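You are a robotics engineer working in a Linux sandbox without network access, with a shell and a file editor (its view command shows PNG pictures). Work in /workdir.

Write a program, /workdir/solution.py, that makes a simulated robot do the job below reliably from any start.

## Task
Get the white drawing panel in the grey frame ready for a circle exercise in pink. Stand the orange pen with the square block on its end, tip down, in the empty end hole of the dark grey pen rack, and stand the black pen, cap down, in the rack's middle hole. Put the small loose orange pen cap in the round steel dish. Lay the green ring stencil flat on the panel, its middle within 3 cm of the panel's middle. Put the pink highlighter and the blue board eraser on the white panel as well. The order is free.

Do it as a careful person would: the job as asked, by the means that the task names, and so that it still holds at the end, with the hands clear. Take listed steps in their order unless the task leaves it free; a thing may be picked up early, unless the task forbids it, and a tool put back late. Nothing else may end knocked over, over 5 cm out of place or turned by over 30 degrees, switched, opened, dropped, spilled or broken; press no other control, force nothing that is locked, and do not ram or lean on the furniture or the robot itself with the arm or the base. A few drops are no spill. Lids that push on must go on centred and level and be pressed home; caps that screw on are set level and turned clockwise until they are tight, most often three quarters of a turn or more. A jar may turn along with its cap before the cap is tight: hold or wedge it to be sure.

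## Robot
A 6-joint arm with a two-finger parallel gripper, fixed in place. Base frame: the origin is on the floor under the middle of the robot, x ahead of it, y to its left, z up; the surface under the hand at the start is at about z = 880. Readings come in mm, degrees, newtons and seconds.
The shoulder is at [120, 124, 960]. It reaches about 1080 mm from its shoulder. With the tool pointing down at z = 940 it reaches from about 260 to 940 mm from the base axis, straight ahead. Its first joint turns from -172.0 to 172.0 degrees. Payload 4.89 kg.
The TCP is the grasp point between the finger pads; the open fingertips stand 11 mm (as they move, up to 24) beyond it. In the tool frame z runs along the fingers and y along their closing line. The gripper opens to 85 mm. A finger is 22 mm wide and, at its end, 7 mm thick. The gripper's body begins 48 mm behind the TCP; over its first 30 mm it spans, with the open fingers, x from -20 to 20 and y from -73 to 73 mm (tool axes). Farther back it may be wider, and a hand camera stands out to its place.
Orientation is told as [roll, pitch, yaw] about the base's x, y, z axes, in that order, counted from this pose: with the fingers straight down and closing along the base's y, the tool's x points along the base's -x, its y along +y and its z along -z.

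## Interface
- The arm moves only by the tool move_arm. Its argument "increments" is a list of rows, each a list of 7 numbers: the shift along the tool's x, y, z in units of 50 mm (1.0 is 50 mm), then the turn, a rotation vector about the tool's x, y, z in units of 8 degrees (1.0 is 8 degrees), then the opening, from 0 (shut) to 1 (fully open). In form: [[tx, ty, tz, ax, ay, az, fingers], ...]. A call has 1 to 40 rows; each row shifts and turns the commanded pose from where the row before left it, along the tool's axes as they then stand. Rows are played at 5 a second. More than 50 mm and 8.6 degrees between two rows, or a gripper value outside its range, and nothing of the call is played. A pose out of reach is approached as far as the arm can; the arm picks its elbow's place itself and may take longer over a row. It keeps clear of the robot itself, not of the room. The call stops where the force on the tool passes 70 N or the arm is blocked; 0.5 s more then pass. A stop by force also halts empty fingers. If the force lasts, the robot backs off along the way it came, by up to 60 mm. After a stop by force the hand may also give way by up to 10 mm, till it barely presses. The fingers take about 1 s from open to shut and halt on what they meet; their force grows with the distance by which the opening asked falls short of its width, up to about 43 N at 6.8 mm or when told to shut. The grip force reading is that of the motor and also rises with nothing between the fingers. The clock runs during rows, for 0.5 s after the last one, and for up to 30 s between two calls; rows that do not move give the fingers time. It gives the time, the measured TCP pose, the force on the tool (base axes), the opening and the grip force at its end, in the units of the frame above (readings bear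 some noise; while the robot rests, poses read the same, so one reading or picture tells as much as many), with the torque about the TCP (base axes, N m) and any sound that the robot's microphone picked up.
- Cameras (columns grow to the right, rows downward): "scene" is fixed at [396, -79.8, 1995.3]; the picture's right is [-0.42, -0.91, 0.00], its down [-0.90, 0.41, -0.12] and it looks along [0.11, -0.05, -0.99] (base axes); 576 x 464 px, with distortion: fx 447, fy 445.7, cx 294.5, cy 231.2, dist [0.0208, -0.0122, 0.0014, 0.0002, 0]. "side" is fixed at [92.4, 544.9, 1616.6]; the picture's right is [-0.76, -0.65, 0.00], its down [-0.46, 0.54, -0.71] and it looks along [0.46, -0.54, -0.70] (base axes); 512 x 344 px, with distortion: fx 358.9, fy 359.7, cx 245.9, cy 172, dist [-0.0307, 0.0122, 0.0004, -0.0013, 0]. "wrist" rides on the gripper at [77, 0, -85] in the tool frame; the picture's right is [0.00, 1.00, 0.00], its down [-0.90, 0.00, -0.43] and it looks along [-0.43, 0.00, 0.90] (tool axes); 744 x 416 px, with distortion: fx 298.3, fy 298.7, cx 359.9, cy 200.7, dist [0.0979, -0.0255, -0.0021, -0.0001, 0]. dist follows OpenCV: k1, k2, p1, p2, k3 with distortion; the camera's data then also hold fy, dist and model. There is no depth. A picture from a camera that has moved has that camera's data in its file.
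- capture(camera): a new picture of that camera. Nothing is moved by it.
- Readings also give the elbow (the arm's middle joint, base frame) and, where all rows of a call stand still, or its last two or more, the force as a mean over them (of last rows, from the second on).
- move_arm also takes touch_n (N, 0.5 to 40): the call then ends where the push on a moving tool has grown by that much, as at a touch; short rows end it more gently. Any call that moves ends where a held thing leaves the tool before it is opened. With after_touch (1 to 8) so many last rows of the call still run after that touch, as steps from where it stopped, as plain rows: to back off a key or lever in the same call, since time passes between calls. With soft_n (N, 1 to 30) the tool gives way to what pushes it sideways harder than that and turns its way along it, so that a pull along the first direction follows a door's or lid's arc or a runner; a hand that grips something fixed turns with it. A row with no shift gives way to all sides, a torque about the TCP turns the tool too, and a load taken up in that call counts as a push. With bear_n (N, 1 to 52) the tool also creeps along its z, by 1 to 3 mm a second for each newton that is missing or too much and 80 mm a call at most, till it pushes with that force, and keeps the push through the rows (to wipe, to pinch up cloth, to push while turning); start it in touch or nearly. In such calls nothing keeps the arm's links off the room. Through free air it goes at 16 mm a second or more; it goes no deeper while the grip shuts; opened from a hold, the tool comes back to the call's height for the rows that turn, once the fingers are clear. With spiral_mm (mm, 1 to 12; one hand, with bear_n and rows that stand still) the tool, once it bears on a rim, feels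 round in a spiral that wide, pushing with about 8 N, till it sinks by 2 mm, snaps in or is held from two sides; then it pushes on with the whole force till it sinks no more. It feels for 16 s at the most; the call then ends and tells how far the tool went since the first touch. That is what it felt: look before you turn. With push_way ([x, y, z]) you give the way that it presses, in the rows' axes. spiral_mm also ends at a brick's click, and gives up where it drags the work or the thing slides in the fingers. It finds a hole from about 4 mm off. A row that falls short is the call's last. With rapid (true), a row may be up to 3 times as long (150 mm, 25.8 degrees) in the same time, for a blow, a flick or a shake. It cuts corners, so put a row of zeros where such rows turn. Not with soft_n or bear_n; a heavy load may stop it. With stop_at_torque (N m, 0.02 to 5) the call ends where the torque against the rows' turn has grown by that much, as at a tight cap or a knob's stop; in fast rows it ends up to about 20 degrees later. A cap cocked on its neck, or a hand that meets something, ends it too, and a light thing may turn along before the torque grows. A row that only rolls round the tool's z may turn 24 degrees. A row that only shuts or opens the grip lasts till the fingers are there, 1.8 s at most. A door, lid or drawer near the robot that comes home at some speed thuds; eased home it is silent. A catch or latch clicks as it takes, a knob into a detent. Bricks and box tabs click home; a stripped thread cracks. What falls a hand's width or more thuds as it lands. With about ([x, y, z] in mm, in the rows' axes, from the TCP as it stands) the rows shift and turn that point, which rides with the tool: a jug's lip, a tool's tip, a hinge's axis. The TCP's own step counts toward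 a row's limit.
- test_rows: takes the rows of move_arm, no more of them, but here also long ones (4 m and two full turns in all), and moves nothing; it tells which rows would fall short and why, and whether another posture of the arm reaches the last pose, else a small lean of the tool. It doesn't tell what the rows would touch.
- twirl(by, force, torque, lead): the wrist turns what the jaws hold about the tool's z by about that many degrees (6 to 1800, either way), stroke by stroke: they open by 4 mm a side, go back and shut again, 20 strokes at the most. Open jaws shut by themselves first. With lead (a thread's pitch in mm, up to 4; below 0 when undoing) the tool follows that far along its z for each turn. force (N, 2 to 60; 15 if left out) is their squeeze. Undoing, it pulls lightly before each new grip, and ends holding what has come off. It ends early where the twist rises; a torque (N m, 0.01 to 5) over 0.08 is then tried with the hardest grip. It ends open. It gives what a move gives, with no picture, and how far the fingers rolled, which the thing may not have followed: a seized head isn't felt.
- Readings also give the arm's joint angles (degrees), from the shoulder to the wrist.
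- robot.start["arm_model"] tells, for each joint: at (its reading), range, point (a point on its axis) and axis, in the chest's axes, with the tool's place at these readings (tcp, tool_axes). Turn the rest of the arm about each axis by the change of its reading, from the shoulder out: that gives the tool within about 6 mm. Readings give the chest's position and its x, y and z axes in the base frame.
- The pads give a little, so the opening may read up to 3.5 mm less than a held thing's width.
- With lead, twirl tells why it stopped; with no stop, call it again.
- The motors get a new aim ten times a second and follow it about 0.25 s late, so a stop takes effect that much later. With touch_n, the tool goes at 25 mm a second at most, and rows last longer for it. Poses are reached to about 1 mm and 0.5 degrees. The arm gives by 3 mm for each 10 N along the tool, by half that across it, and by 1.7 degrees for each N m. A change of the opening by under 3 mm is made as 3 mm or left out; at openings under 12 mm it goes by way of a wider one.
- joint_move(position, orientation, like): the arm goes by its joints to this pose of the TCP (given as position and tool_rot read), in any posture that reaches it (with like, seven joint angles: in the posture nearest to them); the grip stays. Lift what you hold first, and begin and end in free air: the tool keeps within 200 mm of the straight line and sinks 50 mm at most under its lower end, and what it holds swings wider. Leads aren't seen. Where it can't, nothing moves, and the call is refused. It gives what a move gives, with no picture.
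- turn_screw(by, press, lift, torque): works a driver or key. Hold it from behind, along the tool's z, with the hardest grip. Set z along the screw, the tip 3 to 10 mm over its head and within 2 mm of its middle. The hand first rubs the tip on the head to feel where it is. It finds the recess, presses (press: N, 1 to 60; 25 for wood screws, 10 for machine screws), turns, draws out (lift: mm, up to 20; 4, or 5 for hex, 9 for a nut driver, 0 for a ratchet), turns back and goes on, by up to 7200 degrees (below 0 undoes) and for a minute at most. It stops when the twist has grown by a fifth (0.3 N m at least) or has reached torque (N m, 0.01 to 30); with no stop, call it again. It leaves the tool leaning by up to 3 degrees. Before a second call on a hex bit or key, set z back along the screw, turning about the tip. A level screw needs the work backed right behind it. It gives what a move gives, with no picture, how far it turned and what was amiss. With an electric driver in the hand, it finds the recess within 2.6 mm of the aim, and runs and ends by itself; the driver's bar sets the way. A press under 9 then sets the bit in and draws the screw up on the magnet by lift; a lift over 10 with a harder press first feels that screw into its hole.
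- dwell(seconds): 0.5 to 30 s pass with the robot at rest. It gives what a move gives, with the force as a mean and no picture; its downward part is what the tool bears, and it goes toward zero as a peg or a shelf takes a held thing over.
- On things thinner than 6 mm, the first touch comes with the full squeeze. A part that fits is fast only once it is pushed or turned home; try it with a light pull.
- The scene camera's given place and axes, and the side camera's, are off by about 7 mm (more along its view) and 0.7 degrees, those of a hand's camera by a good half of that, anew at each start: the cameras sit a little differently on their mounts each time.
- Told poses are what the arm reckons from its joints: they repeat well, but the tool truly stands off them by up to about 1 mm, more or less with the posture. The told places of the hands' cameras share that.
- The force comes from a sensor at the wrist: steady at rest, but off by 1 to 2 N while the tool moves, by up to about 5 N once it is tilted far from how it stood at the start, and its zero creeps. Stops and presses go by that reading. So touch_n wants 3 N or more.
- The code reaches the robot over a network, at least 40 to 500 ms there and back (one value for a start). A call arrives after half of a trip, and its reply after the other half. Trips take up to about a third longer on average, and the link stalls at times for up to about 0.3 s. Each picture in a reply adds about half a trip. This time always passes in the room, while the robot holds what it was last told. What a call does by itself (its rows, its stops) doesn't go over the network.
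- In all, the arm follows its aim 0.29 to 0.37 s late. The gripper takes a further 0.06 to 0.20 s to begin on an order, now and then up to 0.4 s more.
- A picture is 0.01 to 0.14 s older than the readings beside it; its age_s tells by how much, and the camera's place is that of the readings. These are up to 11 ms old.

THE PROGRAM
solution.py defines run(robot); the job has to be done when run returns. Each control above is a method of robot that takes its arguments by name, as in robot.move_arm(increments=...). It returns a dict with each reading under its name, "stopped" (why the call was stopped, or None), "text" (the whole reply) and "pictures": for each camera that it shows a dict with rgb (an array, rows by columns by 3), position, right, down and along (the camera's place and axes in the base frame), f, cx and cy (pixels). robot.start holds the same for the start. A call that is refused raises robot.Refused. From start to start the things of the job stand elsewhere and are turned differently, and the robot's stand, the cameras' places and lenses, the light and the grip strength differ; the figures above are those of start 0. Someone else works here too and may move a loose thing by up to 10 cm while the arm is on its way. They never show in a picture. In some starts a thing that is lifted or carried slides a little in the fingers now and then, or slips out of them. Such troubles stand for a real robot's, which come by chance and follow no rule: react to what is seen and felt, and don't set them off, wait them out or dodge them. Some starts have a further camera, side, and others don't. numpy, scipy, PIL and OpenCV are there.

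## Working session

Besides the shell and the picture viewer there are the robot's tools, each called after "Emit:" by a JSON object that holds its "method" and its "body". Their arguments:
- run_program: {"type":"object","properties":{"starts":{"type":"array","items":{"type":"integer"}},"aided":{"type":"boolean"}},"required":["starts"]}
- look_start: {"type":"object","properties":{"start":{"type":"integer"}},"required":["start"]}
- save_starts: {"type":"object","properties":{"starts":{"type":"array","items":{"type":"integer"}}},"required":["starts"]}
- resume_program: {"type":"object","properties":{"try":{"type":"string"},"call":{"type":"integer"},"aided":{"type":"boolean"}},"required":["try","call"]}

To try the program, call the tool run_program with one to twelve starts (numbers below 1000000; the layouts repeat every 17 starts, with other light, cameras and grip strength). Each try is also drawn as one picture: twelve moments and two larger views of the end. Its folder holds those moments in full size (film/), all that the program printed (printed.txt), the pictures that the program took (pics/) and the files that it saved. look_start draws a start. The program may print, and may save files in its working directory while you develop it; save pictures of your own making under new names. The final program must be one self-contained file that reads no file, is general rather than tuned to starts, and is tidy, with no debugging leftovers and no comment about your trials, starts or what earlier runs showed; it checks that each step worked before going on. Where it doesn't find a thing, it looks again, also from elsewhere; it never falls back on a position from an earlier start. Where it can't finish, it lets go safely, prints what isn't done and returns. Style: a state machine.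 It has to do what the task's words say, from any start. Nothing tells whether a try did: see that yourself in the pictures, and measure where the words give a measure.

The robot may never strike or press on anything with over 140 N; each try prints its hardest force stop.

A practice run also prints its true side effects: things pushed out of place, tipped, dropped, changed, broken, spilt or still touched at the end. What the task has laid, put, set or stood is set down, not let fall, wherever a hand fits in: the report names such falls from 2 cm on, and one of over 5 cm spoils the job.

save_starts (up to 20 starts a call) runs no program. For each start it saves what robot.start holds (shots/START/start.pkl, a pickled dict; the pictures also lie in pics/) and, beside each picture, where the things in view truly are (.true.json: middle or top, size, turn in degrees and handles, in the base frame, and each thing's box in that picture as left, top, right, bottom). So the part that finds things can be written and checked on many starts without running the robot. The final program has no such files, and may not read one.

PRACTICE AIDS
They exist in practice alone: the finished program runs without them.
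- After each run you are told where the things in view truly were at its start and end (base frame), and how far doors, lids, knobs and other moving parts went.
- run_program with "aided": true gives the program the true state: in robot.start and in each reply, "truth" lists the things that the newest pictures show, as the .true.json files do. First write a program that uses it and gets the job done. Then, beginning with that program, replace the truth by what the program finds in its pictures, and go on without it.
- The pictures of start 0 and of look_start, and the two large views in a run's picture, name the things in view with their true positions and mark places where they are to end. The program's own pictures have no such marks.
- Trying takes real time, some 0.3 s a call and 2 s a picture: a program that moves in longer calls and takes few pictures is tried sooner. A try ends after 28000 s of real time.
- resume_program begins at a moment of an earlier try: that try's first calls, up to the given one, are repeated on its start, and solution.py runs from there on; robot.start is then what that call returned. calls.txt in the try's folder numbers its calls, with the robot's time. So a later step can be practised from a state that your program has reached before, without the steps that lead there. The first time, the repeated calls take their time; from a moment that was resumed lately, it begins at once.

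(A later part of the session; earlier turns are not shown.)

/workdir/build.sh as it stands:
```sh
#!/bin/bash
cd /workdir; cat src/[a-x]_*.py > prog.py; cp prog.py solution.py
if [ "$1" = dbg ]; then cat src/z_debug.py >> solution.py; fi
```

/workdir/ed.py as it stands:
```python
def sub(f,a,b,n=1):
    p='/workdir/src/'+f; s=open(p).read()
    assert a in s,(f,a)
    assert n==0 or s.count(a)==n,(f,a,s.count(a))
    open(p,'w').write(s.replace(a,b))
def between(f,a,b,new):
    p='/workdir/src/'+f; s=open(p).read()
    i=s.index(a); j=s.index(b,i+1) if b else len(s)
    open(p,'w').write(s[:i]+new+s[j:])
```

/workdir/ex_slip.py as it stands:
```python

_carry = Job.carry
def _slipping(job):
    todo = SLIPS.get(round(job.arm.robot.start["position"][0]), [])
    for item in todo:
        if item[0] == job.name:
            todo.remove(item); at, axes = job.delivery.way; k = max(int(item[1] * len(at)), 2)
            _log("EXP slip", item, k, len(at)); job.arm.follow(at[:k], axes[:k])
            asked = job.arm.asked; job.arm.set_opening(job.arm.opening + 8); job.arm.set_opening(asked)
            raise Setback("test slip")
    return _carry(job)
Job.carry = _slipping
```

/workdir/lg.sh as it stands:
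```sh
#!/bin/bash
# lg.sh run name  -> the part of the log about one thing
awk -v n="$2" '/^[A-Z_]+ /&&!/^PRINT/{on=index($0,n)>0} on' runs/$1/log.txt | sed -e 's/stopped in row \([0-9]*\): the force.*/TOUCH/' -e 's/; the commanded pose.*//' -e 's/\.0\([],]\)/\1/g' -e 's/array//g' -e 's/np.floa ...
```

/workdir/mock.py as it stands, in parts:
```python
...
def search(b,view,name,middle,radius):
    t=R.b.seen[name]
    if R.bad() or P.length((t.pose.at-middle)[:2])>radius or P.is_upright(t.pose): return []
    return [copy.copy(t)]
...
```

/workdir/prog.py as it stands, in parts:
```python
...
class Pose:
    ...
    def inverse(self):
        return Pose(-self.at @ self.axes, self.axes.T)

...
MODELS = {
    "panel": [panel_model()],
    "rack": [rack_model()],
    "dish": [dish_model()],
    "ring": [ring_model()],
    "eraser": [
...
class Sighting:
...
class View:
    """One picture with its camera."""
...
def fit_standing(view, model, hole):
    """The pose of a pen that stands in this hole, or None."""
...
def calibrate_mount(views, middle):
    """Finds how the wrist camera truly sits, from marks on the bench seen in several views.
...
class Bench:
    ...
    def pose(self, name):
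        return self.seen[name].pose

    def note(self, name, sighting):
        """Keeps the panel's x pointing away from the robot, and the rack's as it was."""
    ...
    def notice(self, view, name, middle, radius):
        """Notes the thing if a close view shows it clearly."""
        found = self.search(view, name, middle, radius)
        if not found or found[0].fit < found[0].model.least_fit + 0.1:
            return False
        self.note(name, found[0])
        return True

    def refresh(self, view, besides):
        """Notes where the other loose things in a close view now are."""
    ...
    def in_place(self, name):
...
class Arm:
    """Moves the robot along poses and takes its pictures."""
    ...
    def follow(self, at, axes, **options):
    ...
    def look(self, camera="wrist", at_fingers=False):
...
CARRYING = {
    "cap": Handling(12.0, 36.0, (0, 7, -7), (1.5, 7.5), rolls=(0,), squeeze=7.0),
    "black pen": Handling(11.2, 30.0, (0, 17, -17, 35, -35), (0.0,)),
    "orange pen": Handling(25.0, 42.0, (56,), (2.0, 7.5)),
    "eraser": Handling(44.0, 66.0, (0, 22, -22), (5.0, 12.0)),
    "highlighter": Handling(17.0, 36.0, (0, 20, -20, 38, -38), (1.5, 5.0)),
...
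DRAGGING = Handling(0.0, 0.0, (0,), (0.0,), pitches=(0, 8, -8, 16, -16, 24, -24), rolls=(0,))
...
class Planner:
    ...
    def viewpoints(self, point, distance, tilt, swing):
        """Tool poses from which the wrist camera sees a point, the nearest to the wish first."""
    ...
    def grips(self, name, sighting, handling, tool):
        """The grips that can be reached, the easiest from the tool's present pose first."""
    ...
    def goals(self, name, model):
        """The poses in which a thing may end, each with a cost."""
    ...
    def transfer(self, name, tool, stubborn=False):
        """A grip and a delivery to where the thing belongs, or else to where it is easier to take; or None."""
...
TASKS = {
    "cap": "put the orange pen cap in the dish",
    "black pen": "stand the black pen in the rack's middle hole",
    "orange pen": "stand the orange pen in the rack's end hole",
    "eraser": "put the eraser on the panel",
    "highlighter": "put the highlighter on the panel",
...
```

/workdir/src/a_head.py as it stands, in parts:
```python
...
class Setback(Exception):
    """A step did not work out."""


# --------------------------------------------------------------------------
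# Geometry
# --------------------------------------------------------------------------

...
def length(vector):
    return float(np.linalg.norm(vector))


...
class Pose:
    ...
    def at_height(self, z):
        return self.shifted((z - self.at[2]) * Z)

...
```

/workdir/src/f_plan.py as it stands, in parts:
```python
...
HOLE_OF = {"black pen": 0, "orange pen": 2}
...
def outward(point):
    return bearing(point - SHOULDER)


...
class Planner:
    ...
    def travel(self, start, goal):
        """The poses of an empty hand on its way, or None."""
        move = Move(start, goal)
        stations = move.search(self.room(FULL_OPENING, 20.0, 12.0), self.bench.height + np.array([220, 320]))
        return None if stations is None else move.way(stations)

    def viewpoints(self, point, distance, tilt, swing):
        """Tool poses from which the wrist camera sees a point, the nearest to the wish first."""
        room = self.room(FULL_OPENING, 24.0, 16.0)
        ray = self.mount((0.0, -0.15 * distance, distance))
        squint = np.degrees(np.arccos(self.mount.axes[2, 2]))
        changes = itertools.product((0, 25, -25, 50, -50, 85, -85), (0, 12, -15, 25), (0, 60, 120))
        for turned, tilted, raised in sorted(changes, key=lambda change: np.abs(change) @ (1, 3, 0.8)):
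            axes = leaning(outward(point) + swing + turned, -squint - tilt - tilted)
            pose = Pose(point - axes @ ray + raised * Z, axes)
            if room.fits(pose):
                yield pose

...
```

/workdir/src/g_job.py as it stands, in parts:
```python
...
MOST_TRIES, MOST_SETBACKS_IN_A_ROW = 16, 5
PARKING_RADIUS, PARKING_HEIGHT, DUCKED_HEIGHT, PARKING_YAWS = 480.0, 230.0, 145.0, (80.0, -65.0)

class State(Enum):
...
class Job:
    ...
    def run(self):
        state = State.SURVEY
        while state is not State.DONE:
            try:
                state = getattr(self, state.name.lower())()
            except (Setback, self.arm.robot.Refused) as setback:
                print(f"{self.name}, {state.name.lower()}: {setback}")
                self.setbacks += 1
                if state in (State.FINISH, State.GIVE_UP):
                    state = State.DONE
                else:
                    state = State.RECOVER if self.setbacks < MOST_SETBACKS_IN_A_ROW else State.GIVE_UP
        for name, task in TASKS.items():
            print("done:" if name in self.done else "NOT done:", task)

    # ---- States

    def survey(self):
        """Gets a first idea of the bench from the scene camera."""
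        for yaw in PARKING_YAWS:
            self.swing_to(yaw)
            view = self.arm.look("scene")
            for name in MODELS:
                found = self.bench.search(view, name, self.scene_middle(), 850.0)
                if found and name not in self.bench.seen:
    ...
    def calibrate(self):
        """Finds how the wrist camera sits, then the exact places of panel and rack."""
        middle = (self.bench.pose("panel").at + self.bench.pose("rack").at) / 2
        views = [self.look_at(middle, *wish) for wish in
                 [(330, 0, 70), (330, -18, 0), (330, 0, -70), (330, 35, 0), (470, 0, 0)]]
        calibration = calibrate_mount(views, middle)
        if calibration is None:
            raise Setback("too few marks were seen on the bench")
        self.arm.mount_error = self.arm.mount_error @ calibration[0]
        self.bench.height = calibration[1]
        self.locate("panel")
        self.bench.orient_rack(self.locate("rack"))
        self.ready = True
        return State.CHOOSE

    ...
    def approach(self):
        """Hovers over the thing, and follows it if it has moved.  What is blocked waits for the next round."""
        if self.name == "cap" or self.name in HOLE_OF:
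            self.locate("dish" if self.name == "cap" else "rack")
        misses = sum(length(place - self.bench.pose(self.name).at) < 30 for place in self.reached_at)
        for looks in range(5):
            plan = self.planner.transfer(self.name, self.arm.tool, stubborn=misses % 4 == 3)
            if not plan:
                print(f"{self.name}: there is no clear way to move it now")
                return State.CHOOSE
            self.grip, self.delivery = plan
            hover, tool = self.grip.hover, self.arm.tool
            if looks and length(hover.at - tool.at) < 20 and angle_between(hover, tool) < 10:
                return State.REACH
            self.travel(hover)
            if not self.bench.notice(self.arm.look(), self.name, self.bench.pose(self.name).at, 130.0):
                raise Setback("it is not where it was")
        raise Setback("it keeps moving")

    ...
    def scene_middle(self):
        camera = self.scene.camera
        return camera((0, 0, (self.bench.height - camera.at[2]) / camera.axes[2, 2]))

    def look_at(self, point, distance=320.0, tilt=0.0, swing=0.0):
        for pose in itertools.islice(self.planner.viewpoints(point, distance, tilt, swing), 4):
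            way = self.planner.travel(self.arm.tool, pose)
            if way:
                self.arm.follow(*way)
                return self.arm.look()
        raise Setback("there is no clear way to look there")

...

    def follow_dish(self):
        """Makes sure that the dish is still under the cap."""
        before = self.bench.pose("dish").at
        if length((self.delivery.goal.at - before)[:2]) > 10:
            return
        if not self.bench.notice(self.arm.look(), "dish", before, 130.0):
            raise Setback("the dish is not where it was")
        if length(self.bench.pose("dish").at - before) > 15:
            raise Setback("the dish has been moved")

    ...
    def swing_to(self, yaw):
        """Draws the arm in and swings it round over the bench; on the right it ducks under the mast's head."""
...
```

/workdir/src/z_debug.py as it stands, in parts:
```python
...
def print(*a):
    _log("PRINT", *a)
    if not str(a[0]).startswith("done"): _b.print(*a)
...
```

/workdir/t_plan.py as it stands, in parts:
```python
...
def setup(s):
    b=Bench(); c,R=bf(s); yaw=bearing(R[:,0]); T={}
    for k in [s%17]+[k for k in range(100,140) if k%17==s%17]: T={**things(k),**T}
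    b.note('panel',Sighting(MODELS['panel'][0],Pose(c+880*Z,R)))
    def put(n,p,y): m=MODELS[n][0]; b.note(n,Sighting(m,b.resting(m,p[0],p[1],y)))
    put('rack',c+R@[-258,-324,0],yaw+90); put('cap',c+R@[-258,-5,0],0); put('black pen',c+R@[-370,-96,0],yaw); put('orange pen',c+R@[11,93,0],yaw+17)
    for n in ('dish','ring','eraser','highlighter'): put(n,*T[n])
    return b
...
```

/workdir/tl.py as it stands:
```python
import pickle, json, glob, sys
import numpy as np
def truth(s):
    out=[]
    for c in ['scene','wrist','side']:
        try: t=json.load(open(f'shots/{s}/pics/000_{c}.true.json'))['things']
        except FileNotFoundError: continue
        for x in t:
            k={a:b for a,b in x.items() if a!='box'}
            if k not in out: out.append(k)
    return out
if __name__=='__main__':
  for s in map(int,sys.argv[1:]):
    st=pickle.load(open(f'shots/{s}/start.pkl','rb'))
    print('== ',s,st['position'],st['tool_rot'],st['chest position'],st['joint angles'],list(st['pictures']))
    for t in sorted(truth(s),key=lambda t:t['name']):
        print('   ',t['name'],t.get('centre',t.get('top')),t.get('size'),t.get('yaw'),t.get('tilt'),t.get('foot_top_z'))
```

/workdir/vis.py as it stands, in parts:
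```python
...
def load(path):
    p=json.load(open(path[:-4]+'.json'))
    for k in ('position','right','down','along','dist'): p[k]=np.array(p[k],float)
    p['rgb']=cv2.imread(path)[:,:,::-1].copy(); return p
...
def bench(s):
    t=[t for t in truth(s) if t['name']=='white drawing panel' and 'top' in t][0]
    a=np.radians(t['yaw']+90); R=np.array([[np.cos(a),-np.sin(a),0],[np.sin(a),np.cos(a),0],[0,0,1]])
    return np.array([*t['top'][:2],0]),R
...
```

View /workdir/v/routes.png

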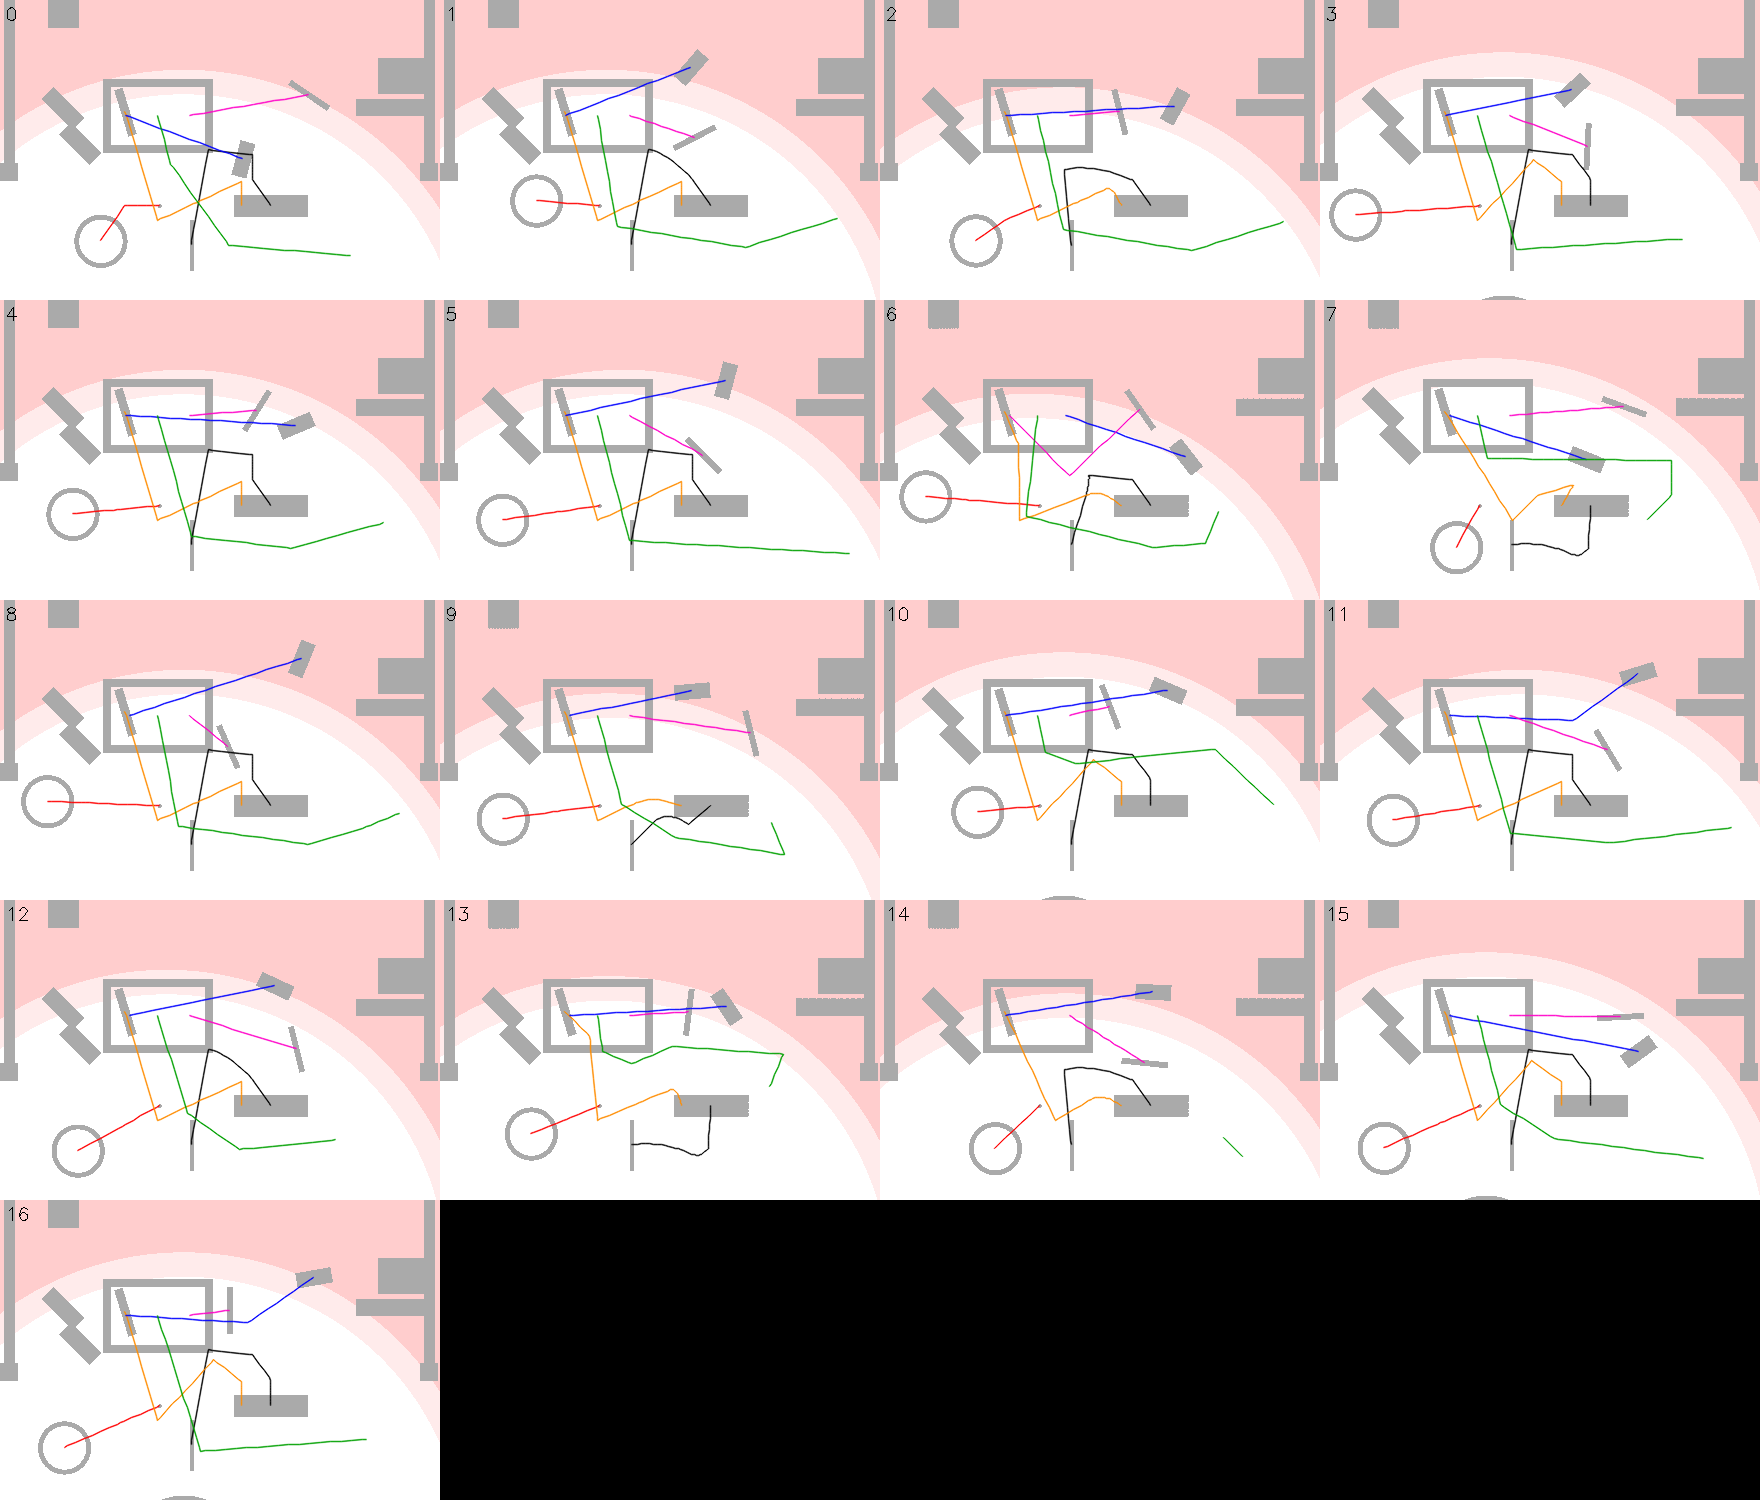

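```bash
cd /workdir && for r in runs/01[789]_* runs/02[23]_*; do n=$(basename $r); ./lg.sh $n ring 2>/dev/null | awk -v n=$n '/^GRASP/{getline; g=$0} /^CARRY/{getline; c=$0} /^PRINT ring, carry/{p=1} p&&/^search ring/{print n; print "  ",substr(g,1,50); print "  ",substr(c,1,60); print "  ",$0; p=0}' ; done | cut -c1-110 | head -120
```

```text
018_start11
   mv t=438.6 n=3 [475.4, -601.9, 896] [-0.2, -0.1, -
   mv t=442.4 n=38 [711.7, -291.1, 916] [-0.1, -0.1, -31.9] F[-
   search ring r=224 0.2s [(0.89, [677, -334, 881], 0)] true-est [ 1.2  0.9 -0.2]
018_start14
   mv t=477.7 n=3 [40.1, -653.7, 895.8] [0, 0.1, -104
   mv t=479.6 n=35 [76.3, -605.7, 915.7] [0, 0, -101.4] F[0, -0
   search ring r=224 0.2s [(0.96, [40, -644, 882], 0)] true-est [-0.2  0.1 -0.6]
018_start14
   mv t=505.9 n=3 [40.5, -644.4, 895.7] [0, 0, -105.2
   mv t=508.4 n=35 [107.9, -558.6, 915.6] [-0.1, -0.3, -97.7] F
   search ring r=224 0.3s [(0.97, [71, -594, 882], 0)] true-est [ 0.3  0.3 -0.6]
019_start0
   mv t=372.5 n=3 [397.8, -478.2, 896] [0, -0.1, -59.
   mv t=374.2 n=34 [399.6, -444.1, 914.8] [-0.1, -0.4, -56.9] F
   search ring r=224 0.2s [(0.98, [400, -474, 881], 0)] true-est [-0.9  0.2  0. ]
019_start12
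   mv t=388.4 n=3 [442.9, -485.4, 895.8] [0, -0.2, -5
   mv t=390.1 n=33 [439.2, -452.7, 913.2] [0, 0, -57.1] F[0.2, 
   search ring r=224 0.2s [(0.98, [447, -481, 879], 0)] true-est [0.1 0.1 1.6]
019_start12
   mv t=415.1 n=3 [446.3, -481.3, 895.9] [0, -0.1, -5
   mv t=416.9 n=35 [429.7, -440.4, 912.9] [0, -0.2, -60.1] F[0.
   search ring r=224 0.2s [(0.98, [450, -474, 879], 0)] true-est [-0.2  0.4  1.6]
019_start12
   mv t=445.3 n=3 [449.5, -474.7, 895.7] [0, -0.1, -5
   mv t=453.2 n=35 [801, 23.7, 912.3] [-0.1, 0.1, 0.4] F[-0.3, 
   search ring r=224 0.3s [(0.99, [759, 11, 884], 0)] true-est [-1.3  1.5  1.6]
019_start15
   mv t=444.7 n=3 [341.1, -622.2, 896.2] [0, -0.2, -6
   mv t=449.4 n=36 [403.4, -182.6, 914.5] [-0.1, -0.2, -28.1] F
   search ring r=224 0.2s [(0.99, [392, -205, 882], 0)] true-est [-0.9  0.4 -0.8]
019_start4
   mv t=435.7 n=3 [490.9, -573.3, 896.6] [0, -0.2, -6
   mv t=438.1 n=38 [570.1, -502, 912.6] [0.2, 0.1, -51.6] F[-0.
   search ring r=224 0.3s [(0.97, [522, -540, 880], 0)] true-est [0.8 0.4 0.9]
023_start11
   mv t=530.1 n=3 [475.2, -601.6, 897.1] [0, -0.2, -6
   mv t=539.1 n=38 [893, 125.5, 915.2] [0.1, 0.2, -0.6] F[0, -0
   search ring r=224 0.1s [] 
023_start11
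   mv t=593.7 n=3 [473.4, -602.6, 896.9] [0.1, 0.1, -
   mv t=602.6 n=38 [892.5, 124, 912.9] [0, -0.2, -0.6] F[-0.1, 
   search ring r=224 0.1s [] 
023_start11
   mv t=658.8 n=3 [471.5, -604.1, 897.2] [0.1, 0, -60
   mv t=667.9 n=38 [892.8, 121.9, 916.2] [0, -0.1, -0.6] F[0, -
   search ring r=224 0.1s [] 
023_start11
   mv t=752.8 n=3 [497.4, -537.6, 897.2] [0, -0.1, -6
   mv t=761.8 n=38 [704.4, 130.4, 916.3] [-0.1, -0.3, -3.2] F[-
   search ring r=224 0.1s [] 
023_start11
   mv t=816.3 n=3 [495.7, -538, 897.2] [0.2, 0.2, -60
   mv t=825.3 n=38 [839.9, 129, 915.9] [-0.1, -0.1, -0.1] F[-0.
   search ring r=224 0.1s [] 
023_start11
   mv t=880.5 n=3 [494, -538.8, 896.2] [0.3, 0.3, -60
   mv t=889.5 n=38 [838.3, 127.6, 913.7] [-0.1, 0, -0.1] F[0.1,
   search ring r=224 0.1s [] 
023_start11
   mv t=975.0 n=3 [521.3, -472.4, 897.3] [0.4, 0, -60
   mv t=984.0 n=38 [862.2, 143.5, 915] [-0.1, 0.2, -0.6] F[0.4,
   search ring r=224 0.1s [] 
023_start11
   mv t=1038.8 n=3 [519, -472.2, 896.9] [0.1, 0.1, -5
   mv t=1047.8 n=38 [861.7, 143.8, 916.1] [-0.1, -0.2, -0.5] F[
   search ring r=224 0.1s [] 
023_start11
   mv t=1102.1 n=3 [518, -473.6, 897] [0.4, 0.1, -60.
   mv t=1111.1 n=38 [862.3, 142.2, 914.6] [-0.1, -0.1, -0.4] F[
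   search ring r=224 0.1s [] 
023_start11
   mv t=1196.1 n=3 [544.5, -409.5, 897.3] [-0.1, -0.1
   mv t=1205.1 n=38 [812.8, 123.6, 912.1] [-0.2, 0.1, -0.7] F[0
   search ring r=224 0.1s [] 
023_start11
   mv t=1259.6 n=3 [542.2, -411.4, 896.5] [-0.2, 0, -
   mv t=1268.6 n=38 [814.7, 123.4, 916.2] [-0.1, 0.1, -0.6] F[-
   search ring r=224 0.1s [] 
023_start11
   mv t=1322.7 n=3 [616.6, -402.5, 896.7] [0.1, 0, -3
   mv t=1331.7 n=38 [800.1, 121.7, 914.6] [-0.2, 0.1, -0.5] F[-
   search ring r=224 0.1s [] 
023_start3
   mv t=595.5 n=3 [395.9, -511.3, 895] [-0.3, 0.2, -6
   mv t=603.6 n=35 [749.1, 76.3, 918.6] [0, 0, -1.1] F[-0.6, -0
   search ring r=224 0.1s [] 
023_start3
   mv t=646.8 n=3 [379.5, -33.8, 895.5] [-0.1, 0.1, -
   mv t=651.5 n=18 [749.6, 76.3, 916.8] [0, -0.1, -1.1] F[-0.2,
   search ring r=224 0.1s [] 
023_start3
   mv t=694.5 n=3 [379.9, -32.4, 895.2] [0.1, 0.1, -0
   mv t=699.2 n=18 [749.8, 75.7, 918] [-0.2, -0.2, -1.2] F[0.5,
   search ring r=224 0.1s [] 
023_start3
   mv t=741.8 n=3 [379.6, -31.2, 895.3] [0, 0, -0.6] 
   mv t=746.5 n=18 [750.1, 75.7, 917.4] [0.2, 0.2, -1.2] F[0, 0
   search ring r=224 0.1s [] 
023_start3
   mv t=816.3 n=3 [447.6, 0.2, 895.7] [0.2, 0.3, -0.7
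   mv t=820.4 n=15 [749.9, 75.8, 916.8] [0, 0, -1.3] F[-0.4, 0.
   search ring r=224 0.1s [] 
023_start7
   mv t=775.5 n=3 [27.5, -614.9, 895.8] [0, 0.1, -105
   mv t=785.0 n=38 [588.4, -482.1, 914.1] [-0.2, 0.2, -45.2] F[
   search ring r=224 0.1s [] 
023_start7
   mv t=849.1 n=3 [167.1, -710.6, 896.2] [-0.1, 0, -7
   mv t=856.8 n=29 [584, -477.7, 915.9] [0.2, 0, -45.2] F[-0.7,
   search ring r=224 0.1s [] 
023_start7
   mv t=922.0 n=3 [168, -710.1, 896.1] [-0.1, 0.2, -7
   mv t=929.7 n=29 [584.1, -477.6, 916.7] [0.2, -0.1, -45.4] F[
   search ring r=224 0.3s [(0.86, [671, -629, 881], 0)] true-est [ 0.6 -0.8 -0.1]
```

```bash
cd /workdir && cat > t_14.py <<'E'
from t_plan import *
s=14; b=setup(s); st=pickle.load(open(f'shots/{s}/start.pkl','rb'))
class R: start=st
tool=Arm(R).tool; P=Planner(b,tool.inverse()@View(st['pictures']['wrist']).told); pl=b.pose('panel')
for k in TASKS:
    if k=='ring': break
    b.seen[k].pose=min(P.goals(k,b.seen[k].model),key=lambda g:g[1])[0]
print(pl.inverse()(b.pose('ring').at))
for k in range(4):
    vp=next(P.viewpoints(b.pose('ring').at,320,0,0),None)
    print('grips',len(list(P.grips('ring',b.seen['ring'],CARRYING['ring'],vp))))
    g,d=P.transfer('ring',vp); print(g.handling is DRAGGING, pl.inverse()(d.goal.at)); b.seen['ring'].pose=d.goal
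    if b.in_place('ring'): break
E
export OMP_NUM_THREADS=1 OPENBLAS_NUM_THREADS=1; python t_14.py
```

```text
[-404. -586.    1.]
grips 0
True [-358. -540.    1.]
grips 33
False [0. 0. 6.]
```

```bash
cd /workdir && python - <<'E'
import pickle,numpy as np
from prog import *
for s in list(range(17))+list(range(100,110)):
    st=pickle.load(open(f'shots/{s}/start.pkl','rb'))
    class R: start=st
    v=View(st['pictures']['wrist']); m=Arm(R).tool.inverse()@v.told
    print(s,m.at.round(1),round(np.degrees(np.arccos(m.axes[2,2])),1),v.focal.round(),v.rgb.shape)
E
```

```text
0 [ 76.5   0.1 -84.6] 25.5 [298. 299.] (416, 744, 3)
1 [ 77.5  -0.5 -84.4] 25.6 [298. 299.] (416, 744, 3)
2 [ 77.1   0.5 -84.4] 25.6 [298. 299.] (416, 744, 3)
3 [ 76.9   0.4 -84.3] 25.5 [298. 299.] (416, 744, 3)
4 [ 77.2   0.4 -83.8] 25.5 [298. 299.] (416, 744, 3)
5 [ 76.    0.  -84.2] 25.5 [298. 299.] (416, 744, 3)
6 [ 77.1  -0.5 -84.6] 25.5 [298. 299.] (416, 744, 3)
7 [ 76.7   0.1 -84.5] 25.6 [298. 299.] (416, 744, 3)
8 [ 76.8  -0.1 -84.3] 25.5 [298. 299.] (416, 744, 3)
9 [ 76.5  -0.1 -84.2] 25.4 [298. 299.] (416, 744, 3)
10 [ 76.7   0.6 -84.6] 25.6 [298. 299.] (416, 744, 3)
11 [ 77.1  -0.6 -84.3] 25.4 [298. 299.] (416, 744, 3)
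12 [ 76.3  -0.1 -84.5] 25.5 [298. 299.] (416, 744, 3)
13 [ 76.5  -0.2 -84.5] 25.5 [298. 299.] (416, 744, 3)
14 [ 76.9  -0.  -84.2] 25.5 [298. 299.] (416, 744, 3)
15 [ 76.3   0.1 -84.4] 25.6 [298. 299.] (416, 744, 3)
16 [ 76.8   0.3 -84.4] 25.5 [298. 299.] (416, 744, 3)
100 [ 76.9   0.2 -84.2] 25.6 [298. 299.] (416, 744, 3)
101 [ 77.2  -0.5 -84.4] 25.5 [298. 299.] (416, 744, 3)
102 [ 76.4   0.4 -84.4] 25.6 [298. 299.] (416, 744, 3)
103 [ 77.    0.6 -84.3] 25.6 [298. 299.] (416, 744, 3)
104 [ 77.4  -0.2 -84.3] 25.4 [298. 299.] (416, 744, 3)
105 [ 77.3   0.3 -84.2] 25.5 [298. 299.] (416, 744, 3)
106 [ 76.4  -0.6 -84.5] 25.4 [298. 299.] (416, 744, 3)
107 [ 76.7  -0.1 -84.4] 25.5 [298. 299.] (416, 744, 3)
108 [ 77.1   0.5 -84.4] 25.5 [298. 299.] (416, 744, 3)
109 [ 76.4  -0.5 -84.3] 25.5 [298. 299.] (416, 744, 3)
```

```bash
cd /workdir && python - <<'E'
from ed import *
sub('a_head.py','''    """A step did not work out."""
''','''    """A step did not work out."""


class Impasse(Setback):
    """A task cannot be done as things lie now; it waits until the others have been seen to."""
''')
sub('f_plan.py','''    def viewpoints(self, point, distance, tilt, swing):
        """Tool poses from which the wrist camera sees a point, the nearest to the wish first."""
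''','''    def viewpoints(self, point, distance, lean, swing):
        """Tool poses from which the wrist camera sees a point, the nearest to the wish first.

        lean: how far the tool points outward.  swing: its turn from the line out of the shoulder.
        """
''')
sub('f_plan.py','''        squint = np.degrees(np.arccos(self.mount.axes[2, 2]))
''','')
sub('f_plan.py','''for turned, tilted, raised in''','''for turned, leaned, raised in''')
sub('f_plan.py','''-squint - tilt - tilted)''','''-lean - leaned)''')
sub('g_job.py','''PARKING_RADIUS, PARKING_HEIGHT,''','''USUAL_LOOK, STEEP_LOOK, WIDE_LOOK = (320.0, 25.0, 0.0), (280.0, -5.0, 0.0), (460.0, 35.0, 0.0)
PARKING_RADIUS, PARKING_HEIGHT,''')
between('g_job.py','''                self.setbacks += 1
''','''        for name, task in TASKS.items():''','''                state = self.state_after(setback, state)
''')
sub('g_job.py','''    # ---- States
''','''    def state_after(self, setback, state):
        self.setbacks += 1
        if state in (State.FINISH, State.GIVE_UP):
            return State.DONE
        if self.setbacks >= MOST_SETBACKS_IN_A_ROW:
            return State.GIVE_UP
        return State.CHOOSE if self.ready and isinstance(setback, Impasse) else State.RECOVER

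    # ---- States
''')
sub('g_job.py','''                 [(330, 0, 70), (330, -18, 0), (330, 0, -70), (330, 35, 0), (470, 0, 0)]]
        calibration = calibrate_mount(views, middle)''','''                 [(330, 25, 70), (330, 7, 0), (330, 25, -70), (330, 60, 0), (470, 25, 0)]]
        calibration = calibrate_mount([view for view in views if view], middle)''')
sub('g_job.py','''        """Hovers over the thing, and follows it if it has moved.  What is blocked waits for the next round."""''',
'''        """Hovers over the thing, and follows it if it has moved."""''')
sub('g_job.py','''                print(f"{self.name}: there is no clear way to move it now")
                return State.CHOOSE
''','''                raise Impasse("there is no clear way to move it")
''')
between('g_job.py','    def look_at(self','    def follow_dish','''    def look_at(self, point, *wish):
        """A wrist view of a point, or None if the arm cannot get to one."""
        for pose in itertools.islice(self.planner.viewpoints(point, *wish), 4):
            way = self.planner.travel(self.arm.tool, pose)
            if way:
                self.arm.follow(*way)
                return self.arm.look()
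        return None

    def places_to_search(self, name):
        """Where it was last, where the scene camera sees its like, then all over the bench."""
        if name in self.bench.seen:
            last = self.bench.pose(name).at_height(self.bench.height).at
            yield from ((last, *wish) for wish in (USUAL_LOOK, STEEP_LOOK, (380.0, 45.0, 60.0)))
        self.swing_to(PARKING_YAWS[0])
        for sighting in self.bench.search(self.arm.look("scene"), name, self.scene_middle(), 850.0)[:2]:
            yield from ((sighting.pose.at, *wish) for wish in (USUAL_LOOK, STEEP_LOOK))
        panel = self.bench.pose("panel")
        for x, y in [(-300, 200), (-300, -150), (-300, -550), (20, -500), (20, -100)]:
            yield panel((x, y, 0)), *WIDE_LOOK
        for x, y in itertools.product((-170, -350), (-200, -430)):
            yield panel((x, y, 0)), *STEEP_LOOK

    def locate(self, name):
        """Finds a thing in the middle of a close view, and gives that view."""
        for point, distance, lean, swing in self.places_to_search(name):
            for _ in range(3):
                view = self.look_at(point, distance, lean, swing)
                if not view or not self.bench.notice(view, name, point, 0.7 * distance):
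                    break
                if distance < 400 and length((self.bench.pose(name).at - point)[:2]) < 70:
                    self.bench.refresh(view, name)
                    return view
                point, distance = self.bench.pose(name).at, min(distance, 380.0)
        if name in TASKS:
            self.bench.seen.pop(name, None)
        raise Impasse(f"the {name} is not to be seen")

    def stands_in_rack(self):
        """Looks into the rack for a pen that has been brought there, each time from another side."""
        if self.name not in self.brought_to_rack:
            return False
        hole, model = self.bench.hole(HOLE_OF[self.name]), MODELS[self.name][0]
        swing = (0.0, 20.0, -20.0)[self.brought_to_rack[self.name] % 3]
        self.brought_to_rack[self.name] += 1
        view = self.look_at(hole + 30 * Z, 250.0, 75.0, swing)
        standing = view and fit_standing(view, model, hole)
        if standing:
            self.bench.note(self.name, Sighting(model, standing))
        return standing is not None

''')
E
sed -i 's/,320,0,0)/,320,25,0)/' t_plan.py t_routes.py t_14.py t_mc.py; grep -n "viewpoints" *.py | grep -v "^prog\|^solution\|^dbgprog"; ./build.sh; export OMP_NUM_THREADS=1 OPENBLAS_NUM_THREADS=1; time python mock.py solution 3 2 0.0 | tail -20
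```

```text
t_14.py:10:    vp=next(P.viewpoints(b.pose('ring').at,320,25,0),None)
t_mc.py:24:        for v in itertools.islice(P.viewpoints(b.pose(n).at,320,25,0),4):
t_plan.py:22:        vp=next(P.viewpoints(b.pose(n).at,320,25,0),None); w=vp and P.travel(tool,vp)
t_routes.py:18:        vp=next(P.viewpoints(b.pose(n).at,320,25,0),None)
t_stuck.py:13:        w([ (v.at,v.axes[:,2]) for v in P.itertools.islice(job.planner.viewpoints(a[0],320,0,0),2)])
0 13 calls 160 setbacks 0 unplaced [] said 0  o=85 z=1190 22s
1 16 calls 159 setbacks 0 unplaced [] said 0  o=85 z=1190 23s
real	0m46.697s
user	0m46.457s
sys	0m0.163s
```

```bash
cd /workdir && ./build.sh dbg && cat ex_slip.py >> solution.py && cat >> solution.py <<'E'

SLIPS = {284: [("cap", 0.5), ("black pen", 0.6), ("orange pen", 0.25), ("highlighter", 0.7), ("eraser", 0.5)],
         604: [("cap", 0.7), ("black pen", 0.35), ("orange pen", 0.6)],
         525: [("black pen", 0.8), ("orange pen", 0.8)]}
E
python -c "import ast;ast.parse(open('solution.py').read())"
```

```text
(no output)
```

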